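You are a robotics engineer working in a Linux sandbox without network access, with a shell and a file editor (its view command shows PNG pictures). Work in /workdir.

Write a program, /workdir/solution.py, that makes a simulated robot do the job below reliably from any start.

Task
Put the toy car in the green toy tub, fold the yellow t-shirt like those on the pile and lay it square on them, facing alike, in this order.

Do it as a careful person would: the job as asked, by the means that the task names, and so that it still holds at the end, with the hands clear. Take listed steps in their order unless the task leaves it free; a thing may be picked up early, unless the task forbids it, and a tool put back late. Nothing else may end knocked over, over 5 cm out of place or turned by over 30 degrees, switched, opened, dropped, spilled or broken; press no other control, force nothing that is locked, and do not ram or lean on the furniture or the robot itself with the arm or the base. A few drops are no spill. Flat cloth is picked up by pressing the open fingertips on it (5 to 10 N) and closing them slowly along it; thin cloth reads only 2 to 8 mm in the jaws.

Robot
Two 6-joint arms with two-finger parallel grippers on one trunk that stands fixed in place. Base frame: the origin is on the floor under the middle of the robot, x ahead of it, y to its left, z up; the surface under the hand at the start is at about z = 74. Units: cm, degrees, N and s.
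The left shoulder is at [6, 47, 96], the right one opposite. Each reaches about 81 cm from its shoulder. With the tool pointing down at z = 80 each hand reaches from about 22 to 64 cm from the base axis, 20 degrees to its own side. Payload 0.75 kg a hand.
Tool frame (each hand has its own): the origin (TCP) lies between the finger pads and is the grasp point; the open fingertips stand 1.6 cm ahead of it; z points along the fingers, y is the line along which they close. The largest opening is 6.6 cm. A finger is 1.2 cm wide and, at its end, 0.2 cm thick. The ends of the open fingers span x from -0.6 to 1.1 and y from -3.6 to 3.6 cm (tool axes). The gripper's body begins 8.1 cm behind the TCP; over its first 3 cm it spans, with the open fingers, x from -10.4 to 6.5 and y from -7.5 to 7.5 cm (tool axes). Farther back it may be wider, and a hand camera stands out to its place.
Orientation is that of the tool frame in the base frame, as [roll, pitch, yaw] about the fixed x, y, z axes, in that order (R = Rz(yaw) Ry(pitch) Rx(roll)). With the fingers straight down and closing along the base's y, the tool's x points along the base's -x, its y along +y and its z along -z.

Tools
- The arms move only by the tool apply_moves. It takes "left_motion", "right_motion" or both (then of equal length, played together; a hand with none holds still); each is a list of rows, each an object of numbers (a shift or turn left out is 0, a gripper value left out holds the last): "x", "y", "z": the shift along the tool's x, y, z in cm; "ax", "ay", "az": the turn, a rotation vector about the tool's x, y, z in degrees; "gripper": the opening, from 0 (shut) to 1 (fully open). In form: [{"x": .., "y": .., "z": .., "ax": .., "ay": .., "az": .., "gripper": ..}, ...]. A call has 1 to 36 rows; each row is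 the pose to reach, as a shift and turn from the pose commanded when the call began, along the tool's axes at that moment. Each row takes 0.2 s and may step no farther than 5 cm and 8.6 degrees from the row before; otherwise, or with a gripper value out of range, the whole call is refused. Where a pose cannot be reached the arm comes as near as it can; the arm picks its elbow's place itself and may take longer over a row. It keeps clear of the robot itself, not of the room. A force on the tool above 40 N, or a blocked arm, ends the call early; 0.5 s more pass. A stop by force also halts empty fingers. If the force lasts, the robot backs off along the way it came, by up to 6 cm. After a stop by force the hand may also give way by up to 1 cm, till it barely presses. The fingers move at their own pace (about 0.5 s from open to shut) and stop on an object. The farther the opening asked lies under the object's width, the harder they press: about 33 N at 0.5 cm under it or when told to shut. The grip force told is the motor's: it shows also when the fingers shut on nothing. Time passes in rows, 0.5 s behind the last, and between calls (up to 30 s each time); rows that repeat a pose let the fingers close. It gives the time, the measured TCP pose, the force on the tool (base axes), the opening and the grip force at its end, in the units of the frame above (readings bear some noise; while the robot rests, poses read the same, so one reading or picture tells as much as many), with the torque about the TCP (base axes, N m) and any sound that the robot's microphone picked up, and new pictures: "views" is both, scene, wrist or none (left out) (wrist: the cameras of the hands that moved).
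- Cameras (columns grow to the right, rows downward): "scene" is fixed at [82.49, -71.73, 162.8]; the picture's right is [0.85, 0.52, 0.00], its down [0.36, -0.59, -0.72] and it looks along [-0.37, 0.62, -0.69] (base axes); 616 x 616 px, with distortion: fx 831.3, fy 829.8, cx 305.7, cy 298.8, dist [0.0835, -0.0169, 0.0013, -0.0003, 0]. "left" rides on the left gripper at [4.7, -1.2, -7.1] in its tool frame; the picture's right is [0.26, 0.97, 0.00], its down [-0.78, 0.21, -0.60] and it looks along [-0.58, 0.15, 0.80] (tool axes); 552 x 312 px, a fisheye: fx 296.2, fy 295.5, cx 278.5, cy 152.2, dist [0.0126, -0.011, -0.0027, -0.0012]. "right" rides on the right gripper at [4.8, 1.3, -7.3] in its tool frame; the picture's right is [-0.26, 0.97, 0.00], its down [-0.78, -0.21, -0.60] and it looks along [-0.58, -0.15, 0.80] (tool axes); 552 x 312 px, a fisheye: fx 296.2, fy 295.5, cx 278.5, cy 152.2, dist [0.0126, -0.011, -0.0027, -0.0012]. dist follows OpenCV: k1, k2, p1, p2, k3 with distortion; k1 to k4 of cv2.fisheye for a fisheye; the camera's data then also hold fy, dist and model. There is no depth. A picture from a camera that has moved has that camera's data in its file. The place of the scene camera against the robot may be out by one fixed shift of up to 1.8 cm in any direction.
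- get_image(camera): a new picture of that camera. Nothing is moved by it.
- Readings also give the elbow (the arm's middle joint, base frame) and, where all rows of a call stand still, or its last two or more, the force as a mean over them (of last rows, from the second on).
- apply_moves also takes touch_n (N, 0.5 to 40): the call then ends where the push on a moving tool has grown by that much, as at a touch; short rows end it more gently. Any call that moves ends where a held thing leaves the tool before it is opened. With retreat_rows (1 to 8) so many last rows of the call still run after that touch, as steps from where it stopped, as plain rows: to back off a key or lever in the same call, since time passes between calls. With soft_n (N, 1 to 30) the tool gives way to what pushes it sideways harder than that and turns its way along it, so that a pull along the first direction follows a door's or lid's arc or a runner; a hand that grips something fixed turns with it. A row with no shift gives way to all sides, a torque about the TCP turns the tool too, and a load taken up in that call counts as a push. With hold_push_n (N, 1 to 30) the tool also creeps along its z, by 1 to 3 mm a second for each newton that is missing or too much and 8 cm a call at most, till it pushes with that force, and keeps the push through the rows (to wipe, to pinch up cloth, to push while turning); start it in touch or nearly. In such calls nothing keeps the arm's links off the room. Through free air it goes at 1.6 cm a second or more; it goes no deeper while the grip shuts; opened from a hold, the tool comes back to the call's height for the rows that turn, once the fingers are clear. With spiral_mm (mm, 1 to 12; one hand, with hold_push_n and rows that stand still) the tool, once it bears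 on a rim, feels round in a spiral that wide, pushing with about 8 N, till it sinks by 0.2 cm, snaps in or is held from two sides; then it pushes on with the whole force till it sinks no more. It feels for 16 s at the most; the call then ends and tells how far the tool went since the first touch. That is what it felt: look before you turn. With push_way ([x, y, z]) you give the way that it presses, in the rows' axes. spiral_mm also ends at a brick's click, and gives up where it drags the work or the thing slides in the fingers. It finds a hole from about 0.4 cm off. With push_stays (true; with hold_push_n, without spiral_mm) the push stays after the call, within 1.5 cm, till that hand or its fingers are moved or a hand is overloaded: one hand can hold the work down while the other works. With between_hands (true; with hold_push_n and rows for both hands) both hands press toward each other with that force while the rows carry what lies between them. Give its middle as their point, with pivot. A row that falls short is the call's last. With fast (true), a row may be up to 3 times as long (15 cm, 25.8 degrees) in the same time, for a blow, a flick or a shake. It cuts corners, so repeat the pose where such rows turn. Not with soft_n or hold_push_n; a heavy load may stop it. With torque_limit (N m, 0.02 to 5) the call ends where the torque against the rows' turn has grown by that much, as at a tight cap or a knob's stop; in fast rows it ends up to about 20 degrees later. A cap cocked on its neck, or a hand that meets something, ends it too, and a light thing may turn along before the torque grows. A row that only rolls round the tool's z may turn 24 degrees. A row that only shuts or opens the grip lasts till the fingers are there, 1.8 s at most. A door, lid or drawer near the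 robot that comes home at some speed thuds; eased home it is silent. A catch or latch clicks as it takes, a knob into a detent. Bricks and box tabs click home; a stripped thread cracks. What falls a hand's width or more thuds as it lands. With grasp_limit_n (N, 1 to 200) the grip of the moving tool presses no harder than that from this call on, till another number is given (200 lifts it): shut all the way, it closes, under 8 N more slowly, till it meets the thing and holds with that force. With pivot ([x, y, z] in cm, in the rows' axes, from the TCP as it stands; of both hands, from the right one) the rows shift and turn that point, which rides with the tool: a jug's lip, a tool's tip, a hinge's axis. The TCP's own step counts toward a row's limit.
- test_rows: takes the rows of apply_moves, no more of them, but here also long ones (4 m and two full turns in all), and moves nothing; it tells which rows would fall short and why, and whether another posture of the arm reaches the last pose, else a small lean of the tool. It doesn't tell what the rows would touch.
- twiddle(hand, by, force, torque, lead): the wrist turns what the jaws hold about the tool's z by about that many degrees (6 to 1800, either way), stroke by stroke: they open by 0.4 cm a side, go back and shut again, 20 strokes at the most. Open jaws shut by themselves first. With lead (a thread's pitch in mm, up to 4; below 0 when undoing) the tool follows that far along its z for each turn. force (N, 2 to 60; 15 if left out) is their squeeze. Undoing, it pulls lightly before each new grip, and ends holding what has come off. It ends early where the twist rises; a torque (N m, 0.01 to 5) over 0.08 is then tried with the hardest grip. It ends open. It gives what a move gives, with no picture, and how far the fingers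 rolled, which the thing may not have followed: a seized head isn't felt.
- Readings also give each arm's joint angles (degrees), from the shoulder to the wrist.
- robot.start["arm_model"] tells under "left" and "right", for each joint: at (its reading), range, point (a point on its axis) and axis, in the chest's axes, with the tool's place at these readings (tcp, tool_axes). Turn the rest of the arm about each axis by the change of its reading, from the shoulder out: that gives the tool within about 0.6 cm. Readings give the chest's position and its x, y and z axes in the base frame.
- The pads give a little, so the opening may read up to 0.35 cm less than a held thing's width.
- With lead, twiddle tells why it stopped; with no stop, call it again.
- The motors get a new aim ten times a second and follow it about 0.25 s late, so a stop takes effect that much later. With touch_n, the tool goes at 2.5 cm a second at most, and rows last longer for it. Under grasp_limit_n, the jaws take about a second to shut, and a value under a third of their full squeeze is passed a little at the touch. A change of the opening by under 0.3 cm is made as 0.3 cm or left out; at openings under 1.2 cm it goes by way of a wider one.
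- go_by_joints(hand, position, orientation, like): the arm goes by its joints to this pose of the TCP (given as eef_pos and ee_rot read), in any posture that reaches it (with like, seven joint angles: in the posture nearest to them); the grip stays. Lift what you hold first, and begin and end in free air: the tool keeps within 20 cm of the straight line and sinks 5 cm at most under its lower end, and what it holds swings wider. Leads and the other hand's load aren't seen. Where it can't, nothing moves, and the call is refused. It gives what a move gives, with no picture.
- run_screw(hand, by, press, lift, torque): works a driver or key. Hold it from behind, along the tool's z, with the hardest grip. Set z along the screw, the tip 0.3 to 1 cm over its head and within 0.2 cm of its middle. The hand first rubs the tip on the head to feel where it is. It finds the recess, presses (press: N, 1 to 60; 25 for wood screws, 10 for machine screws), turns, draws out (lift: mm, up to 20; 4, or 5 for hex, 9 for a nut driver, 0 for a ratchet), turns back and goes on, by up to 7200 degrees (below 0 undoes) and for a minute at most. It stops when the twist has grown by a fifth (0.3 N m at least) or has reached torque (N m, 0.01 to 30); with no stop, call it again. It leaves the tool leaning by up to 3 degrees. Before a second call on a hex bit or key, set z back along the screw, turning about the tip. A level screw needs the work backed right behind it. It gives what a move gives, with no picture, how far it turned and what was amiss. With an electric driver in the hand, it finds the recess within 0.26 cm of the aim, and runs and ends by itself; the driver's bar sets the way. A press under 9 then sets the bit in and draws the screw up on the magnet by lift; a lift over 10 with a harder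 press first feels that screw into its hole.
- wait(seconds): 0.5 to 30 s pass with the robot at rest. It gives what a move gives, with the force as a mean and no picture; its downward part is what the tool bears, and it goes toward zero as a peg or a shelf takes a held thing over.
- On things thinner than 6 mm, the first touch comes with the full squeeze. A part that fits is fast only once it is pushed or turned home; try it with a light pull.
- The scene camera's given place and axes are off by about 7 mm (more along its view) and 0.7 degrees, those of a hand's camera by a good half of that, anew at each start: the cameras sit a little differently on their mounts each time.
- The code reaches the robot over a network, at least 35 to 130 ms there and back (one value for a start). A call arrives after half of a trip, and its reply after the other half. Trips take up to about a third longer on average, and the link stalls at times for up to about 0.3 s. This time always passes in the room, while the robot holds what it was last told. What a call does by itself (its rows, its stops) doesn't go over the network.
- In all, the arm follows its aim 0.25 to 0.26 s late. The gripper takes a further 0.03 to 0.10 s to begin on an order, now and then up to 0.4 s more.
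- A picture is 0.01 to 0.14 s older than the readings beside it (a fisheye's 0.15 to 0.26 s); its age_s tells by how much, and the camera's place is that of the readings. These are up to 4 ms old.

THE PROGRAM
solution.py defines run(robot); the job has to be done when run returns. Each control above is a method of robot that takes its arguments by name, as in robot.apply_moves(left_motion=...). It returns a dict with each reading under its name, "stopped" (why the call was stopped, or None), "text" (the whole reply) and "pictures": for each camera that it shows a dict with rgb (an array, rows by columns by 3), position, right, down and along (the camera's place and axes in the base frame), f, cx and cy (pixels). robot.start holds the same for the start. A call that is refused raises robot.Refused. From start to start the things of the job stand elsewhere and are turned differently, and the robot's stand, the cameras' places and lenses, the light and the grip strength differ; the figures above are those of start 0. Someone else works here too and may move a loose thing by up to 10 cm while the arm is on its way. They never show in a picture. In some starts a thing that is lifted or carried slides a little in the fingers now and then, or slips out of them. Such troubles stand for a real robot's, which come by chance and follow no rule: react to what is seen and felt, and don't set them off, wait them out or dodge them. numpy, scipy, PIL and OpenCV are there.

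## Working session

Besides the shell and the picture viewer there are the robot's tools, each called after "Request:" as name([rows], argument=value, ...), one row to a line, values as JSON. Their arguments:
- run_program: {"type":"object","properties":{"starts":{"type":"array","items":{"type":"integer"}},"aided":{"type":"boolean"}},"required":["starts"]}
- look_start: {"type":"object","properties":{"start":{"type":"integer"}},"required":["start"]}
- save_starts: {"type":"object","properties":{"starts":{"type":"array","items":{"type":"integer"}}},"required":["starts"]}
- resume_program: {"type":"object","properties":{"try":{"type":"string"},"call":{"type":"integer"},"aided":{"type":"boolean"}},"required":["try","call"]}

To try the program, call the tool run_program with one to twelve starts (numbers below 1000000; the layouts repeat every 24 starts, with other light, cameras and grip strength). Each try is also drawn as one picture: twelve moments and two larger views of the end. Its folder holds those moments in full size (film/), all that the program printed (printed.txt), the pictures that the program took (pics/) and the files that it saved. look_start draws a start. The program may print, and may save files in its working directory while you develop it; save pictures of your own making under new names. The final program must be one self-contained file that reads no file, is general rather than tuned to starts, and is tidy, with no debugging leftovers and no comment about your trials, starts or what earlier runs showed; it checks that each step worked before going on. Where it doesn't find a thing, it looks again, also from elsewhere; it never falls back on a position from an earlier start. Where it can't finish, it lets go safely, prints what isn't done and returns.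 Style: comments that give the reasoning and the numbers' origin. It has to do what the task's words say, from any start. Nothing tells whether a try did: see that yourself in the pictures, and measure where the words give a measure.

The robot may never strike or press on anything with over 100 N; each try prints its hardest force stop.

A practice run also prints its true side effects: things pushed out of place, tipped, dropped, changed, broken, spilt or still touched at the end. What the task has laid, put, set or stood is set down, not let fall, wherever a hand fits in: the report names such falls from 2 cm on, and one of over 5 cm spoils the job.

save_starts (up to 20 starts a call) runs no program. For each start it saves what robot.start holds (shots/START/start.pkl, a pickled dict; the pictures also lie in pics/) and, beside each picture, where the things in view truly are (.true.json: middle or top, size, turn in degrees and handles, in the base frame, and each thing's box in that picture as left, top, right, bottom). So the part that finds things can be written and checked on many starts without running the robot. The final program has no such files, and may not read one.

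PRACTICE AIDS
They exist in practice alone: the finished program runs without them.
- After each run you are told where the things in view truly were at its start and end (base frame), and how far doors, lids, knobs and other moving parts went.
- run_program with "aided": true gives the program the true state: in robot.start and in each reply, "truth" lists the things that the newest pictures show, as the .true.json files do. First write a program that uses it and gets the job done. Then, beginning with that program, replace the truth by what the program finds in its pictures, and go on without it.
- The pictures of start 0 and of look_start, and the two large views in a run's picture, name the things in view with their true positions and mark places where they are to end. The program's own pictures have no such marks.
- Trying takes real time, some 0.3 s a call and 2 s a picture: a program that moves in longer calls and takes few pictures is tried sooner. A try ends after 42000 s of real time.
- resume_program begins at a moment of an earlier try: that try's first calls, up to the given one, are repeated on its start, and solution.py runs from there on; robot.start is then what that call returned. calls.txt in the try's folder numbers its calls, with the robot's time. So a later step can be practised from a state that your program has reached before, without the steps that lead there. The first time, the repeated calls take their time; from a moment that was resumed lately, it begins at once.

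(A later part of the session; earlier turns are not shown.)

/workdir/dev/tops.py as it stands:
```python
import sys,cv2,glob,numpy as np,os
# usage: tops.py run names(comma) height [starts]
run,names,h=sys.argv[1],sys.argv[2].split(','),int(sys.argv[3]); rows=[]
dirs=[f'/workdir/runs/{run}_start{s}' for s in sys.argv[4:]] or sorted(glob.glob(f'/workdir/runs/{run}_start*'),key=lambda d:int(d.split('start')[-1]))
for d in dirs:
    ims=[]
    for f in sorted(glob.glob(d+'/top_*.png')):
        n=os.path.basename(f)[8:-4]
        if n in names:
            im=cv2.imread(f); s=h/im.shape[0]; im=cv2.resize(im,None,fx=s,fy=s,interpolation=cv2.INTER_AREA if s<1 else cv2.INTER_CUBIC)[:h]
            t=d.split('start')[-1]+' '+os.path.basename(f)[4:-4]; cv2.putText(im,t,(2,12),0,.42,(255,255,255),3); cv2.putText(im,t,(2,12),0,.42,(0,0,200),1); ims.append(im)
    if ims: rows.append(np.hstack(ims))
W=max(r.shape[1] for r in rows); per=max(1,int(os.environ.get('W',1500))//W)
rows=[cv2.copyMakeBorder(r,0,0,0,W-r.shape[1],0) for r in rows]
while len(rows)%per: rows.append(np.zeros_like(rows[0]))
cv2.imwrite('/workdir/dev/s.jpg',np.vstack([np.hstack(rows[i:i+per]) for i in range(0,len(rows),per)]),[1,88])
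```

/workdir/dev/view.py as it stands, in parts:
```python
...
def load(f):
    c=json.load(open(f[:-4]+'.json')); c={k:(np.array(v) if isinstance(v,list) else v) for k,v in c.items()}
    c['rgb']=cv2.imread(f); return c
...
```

View /workdir/dev/s.jpg

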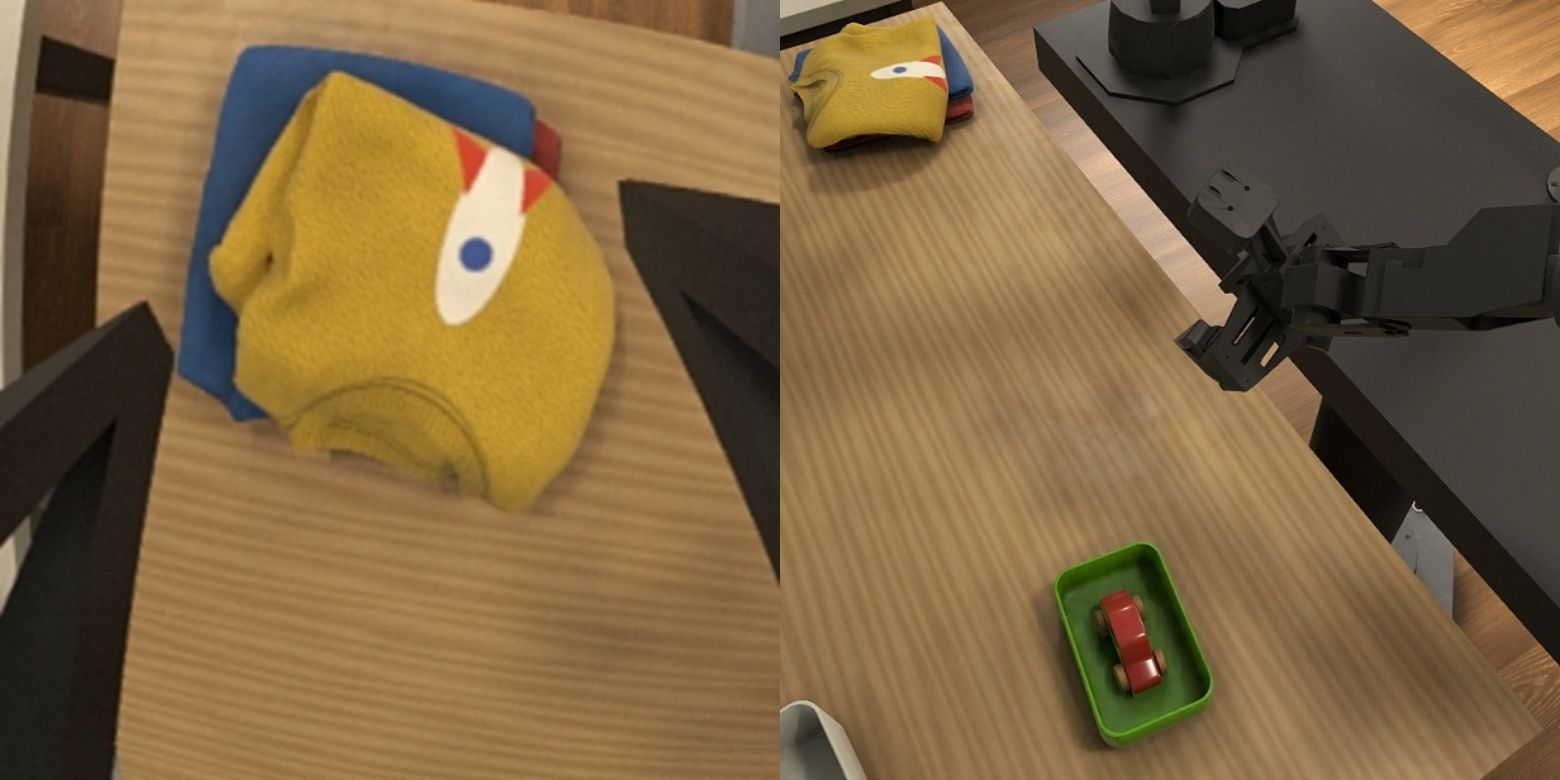

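```bash
cd /workdir && W=1800 python3 dev/tops.py 011 pile 300 && grep -h -A1 "^PILE" runs/011_*/log.txt | cut -c1-330
```

```text
PILE [ 44.93 -67.44] 176.9 [0.55 0.43 0.53 0.45]
  TRUTH folded blue t-shirt {'centre': [46.7, -67.0, 77.1], 'yaw': -95.0, 'tilt': 0}
--
PILE [ 46.36 -67.75] -2.36 [0.55 0.43 0.6  0.45]
  TRUTH folded blue t-shirt {'centre': [46.7, -67.0, 77.1], 'yaw': -95.0, 'tilt': 0}
--
PILE [ 48.52 -74.11] 29.37 [0.6  0.44 0.54 0.44]
  TRUTH folded blue t-shirt {'centre': [48.4, -73.4, 77.1], 'yaw': -63.0, 'tilt': 0}
--
PILE [ 48.52 -74.11] 29.4 [0.6  0.44 0.54 0.45]
  TRUTH folded blue t-shirt {'centre': [48.4, -73.4, 77.1], 'yaw': -63.0, 'tilt': 0}
--
PILE [ 40.75 -51.18] -23.63 [0.58 0.44 0.59 0.44]
  TRUTH folded blue t-shirt {'centre': [40.0, -51.6, 77.1], 'yaw': -111.0, 'tilt': 0}
--
PILE [ 36.74 -68.88] -2.82 [0.55 0.44 0.6  0.42]
  TRUTH folded blue t-shirt {'centre': [37.0, -67.7, 77.1], 'yaw': -96.0, 'tilt': 0}
--
PILE [ 36.73 -68.88] -2.75 [0.55 0.45 0.6  0.43]
  TRUTH folded blue t-shirt {'centre': [37.0, -67.7, 77.1], 'yaw': -96.0, 'tilt': 0}
--
PILE [ 51.42 -64.08] 21.06 [0.6  0.44 0.55 0.44]
  TRUTH folded blue t-shirt {'centre': [50.6, -63.3, 77.1], 'yaw': -72.0, 'tilt': 0}
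--
PILE [ 51.24 -64.08] 21.31 [0.6  0.41 0.54 0.43]
  TRUTH folded blue t-shirt {'centre': [50.6, -63.3, 77.1], 'yaw': -72.0, 'tilt': 0}
--
PILE [ 36.84 -62.88] 4.34 [0.59 0.41 0.57 0.45]
  TRUTH folded blue t-shirt {'centre': [37.1, -62.3, 77.1], 'yaw': -90.0, 'tilt': 0}
--
PILE [ 36.89 -62.87] 4.35 [0.6  0.43 0.57 0.45]
  TRUTH folded blue t-shirt {'centre': [37.1, -62.3, 77.1], 'yaw': -90.0, 'tilt': 0}
```

View /workdir/dev/s.jpg

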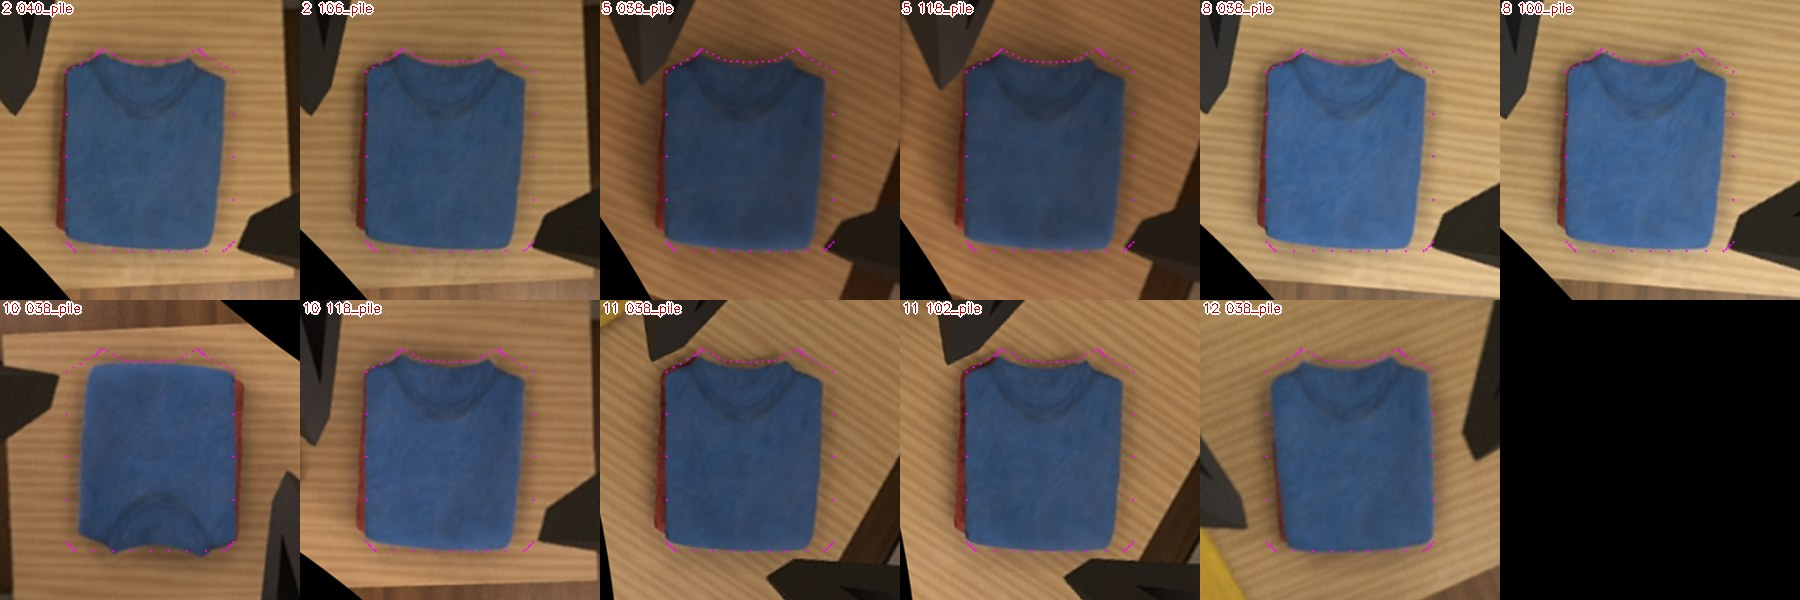

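```bash
cd /workdir && python3 - <<'E'
import cv2,glob,re,numpy as np
im=np.full((600,600,3),255,np.uint8); allp=[]
for k,s in enumerate((2,5,8,10,11,12)):
    log=open(f'runs/011_start{s}/log.txt').read()
    m=re.findall(r"PILE \[\s*(\S+)\s+(\S+)\s*\] (\S+) .*\n.*'centre': \[(\S+), (\S+), \S+\], 'yaw': (\S+),",log)[-1]; x,y,yaw,tx,ty,tyaw=map(float,m); tyaw+=90
    f=sorted(glob.glob(f'runs/011_start{s}/top_*_pile.png'))[-1]; b,g,r=cv2.imread(f).astype(float).transpose(2,0,1)
    c=max(cv2.findContours((b>r*1.02).astype(np.uint8),0,1)[0],key=len)[:,0]; a,bb=17-c[:,1]*.1,17-c[:,0]*.1
    R=lambda t:np.array([[np.cos(np.radians(t)),np.sin(np.radians(t))],[-np.sin(np.radians(t)),np.cos(np.radians(t))]])
    p=(np.c_[a,bb]@R(yaw)+[x-tx,y-ty])@R(tyaw).T; print(s,p.min(0).round(1),p.max(0).round(1)); p-=(p.min(0)+p.max(0))/2; allp.append(p)
    for q in p: cv2.circle(im,(int(300-q[1]*22),int(300-q[0]*22)),1,[(255,0,0),(0,150,0),(0,0,255),(0,0,0),(200,0,200),(0,180,200)][k],-1)
p=np.vstack(allp)
for a in (-10.5,-10,-9,-6,-3,0,3,6,8): 
    q=p[abs(p[:,0]-a)<.15,1]; print('a',a,np.median(q[q>5]).round(2),np.median(q[q<-5]).round(2))
for b in (0,2,3,4,4.5,5,5.5,6,7,8):
    q=p[abs(abs(p[:,1])-b)<.15,0]; print('b',b,np.median(q[q>5]).round(2),np.median(q[q<-5]).round(2))
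cv2.imwrite('dev/s.jpg',im)
E
grep -h -o "'folded blue t-shirt'.\{0,300\}" shots/*/pics/*.true.json | head -2; python3 - <<'E'
import json,glob
for f in sorted(glob.glob('/workdir/shots/*/pics/*.true.json'))[:40]:
    for t in json.load(open(f))['things']:
        if 'folded' in t['name']: print(f[14:20],t)
E
```

```text
2 [-11.3  -9.3] [10.4  8.7]
5 [-10.9  -9. ] [10.8  8.9]
8 [-11.4  -8.7] [10.4  9.3]
10 [-11.6  -8.8] [10.2  9.1]
11 [-11.6  -8.6] [10.   9.2]
12 [-10.9  -8.7] [10.7  9.4]
a -10.5 5.91 -6.2
a -10 7.61 -7.95
a -9 8.16 -8.37
a -6 8.24 -8.68
a -3 8.41 -8.78
a 0 8.65 -8.85
a 3 8.75 -8.93
a 6 8.85 -8.82
a 8 8.95 -8.81
b 0 9.79 -10.8
b 2 9.98 -10.77
b 3 10.18 -10.74
b 4 10.47 -10.68
b 4.5 10.69 -10.64
b 5 10.77 -10.59
b 5.5 10.45 -10.54
b 6 9.98 -10.52
b 7 9.63 -10.35
b 8 9.2 -9.38
/12/pi {'name': 'folded blue t-shirt', 'centre': [40.0, -51.6, 77.1], 'size': [18.9, 22.9, 2.1], 'yaw': -111.0, 'tilt': 0, 'foot_top_z': [76.1, 78.2], 'box': [-50, 15, -23, 93]}
/12/pi {'name': 'folded red t-shirt', 'centre': [40.9, -51.2, 75.0], 'size': [18.9, 22.9, 2.1], 'yaw': -114.0, 'tilt': 0, 'foot_top_z': [73.8, 76.2], 'box': [-50, -10, -9, 94]}
/12/pi {'name': 'folded blue t-shirt', 'centre': [40.0, -51.6, 77.1], 'size': [18.9, 22.9, 2.1], 'yaw': -111.0, 'tilt': 0, 'foot_top_z': [76.1, 78.2], 'box': [-30, 40, 88, 201]}
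/12/pi {'name': 'folded red t-shirt', 'centre': [40.9, -51.2, 75.0], 'size': [18.9, 22.9, 2.1], 'yaw': -114.0, 'tilt': 0, 'foot_top_z': [73.8, 76.2], 'box': [-13, 39, 97, 183]}
/12/pi {'name': 'folded blue t-shirt', 'centre': [40.0, -51.6, 77.1], 'size': [18.9, 22.9, 2.1], 'yaw': -111.0, 'tilt': 0, 'foot_top_z': [76.1, 78.2]}
/12/pi {'name': 'folded red t-shirt', 'centre': [40.9, -51.2, 75.0], 'size': [18.9, 22.9, 2.1], 'yaw': -114.0, 'tilt': 0, 'foot_top_z': [73.8, 76.2], 'box': [-19, 613, -6, 623]}
/16/pi {'name': 'folded blue t-shirt', 'centre': [41.4, -64.3, 77.1], 'size': [18.9, 22.9, 2.1], 'yaw': -95.0, 'tilt': 0, 'foot_top_z': [76.1, 78.2], 'box': [-53, 55, -29, 120]}
/16/pi {'name': 'folded red t-shirt', 'centre': [42.4, -64.5, 75.0], 'size': [18.9, 22.9, 2.1], 'yaw': -98.0, 'tilt': 0, 'foot_top_z': [73.8, 76.2], 'box': [-53, 18, -14, 119]}
/16/pi {'name': 'folded blue t-shirt', 'centre': [41.4, -64.3, 77.1], 'size': [18.9, 22.9, 2.1], 'yaw': -95.0, 'tilt': 0, 'foot_top_z': [76.1, 78.2], 'box': [3, 26, 140, 192]}
/16/pi {'name': 'folded red t-shirt', 'centre': [42.4, -64.5, 75.0], 'size': [18.9, 22.9, 2.1], 'yaw': -98.0, 'tilt': 0, 'foot_top_z': [73.8, 76.2], 'box': [69, 28, 147, 155]}
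/16/pi {'name': 'folded blue t-shirt', 'centre': [41.4, -64.3, 77.1], 'size': [18.9, 22.9, 2.1], 'yaw': -95.0, 'tilt': 0, 'foot_top_z': [76.1, 78.2], 'box': [109, 135, 228, 188]}
/16/pi {'name': 'folded red t-shirt', 'centre': [42.4, -64.5, 75.0], 'size': [18.9, 22.9, 2.1], 'yaw': -98.0, 'tilt': 0, 'foot_top_z': [73.8, 76.2], 'box': [107, 163, 224, 199]}
```

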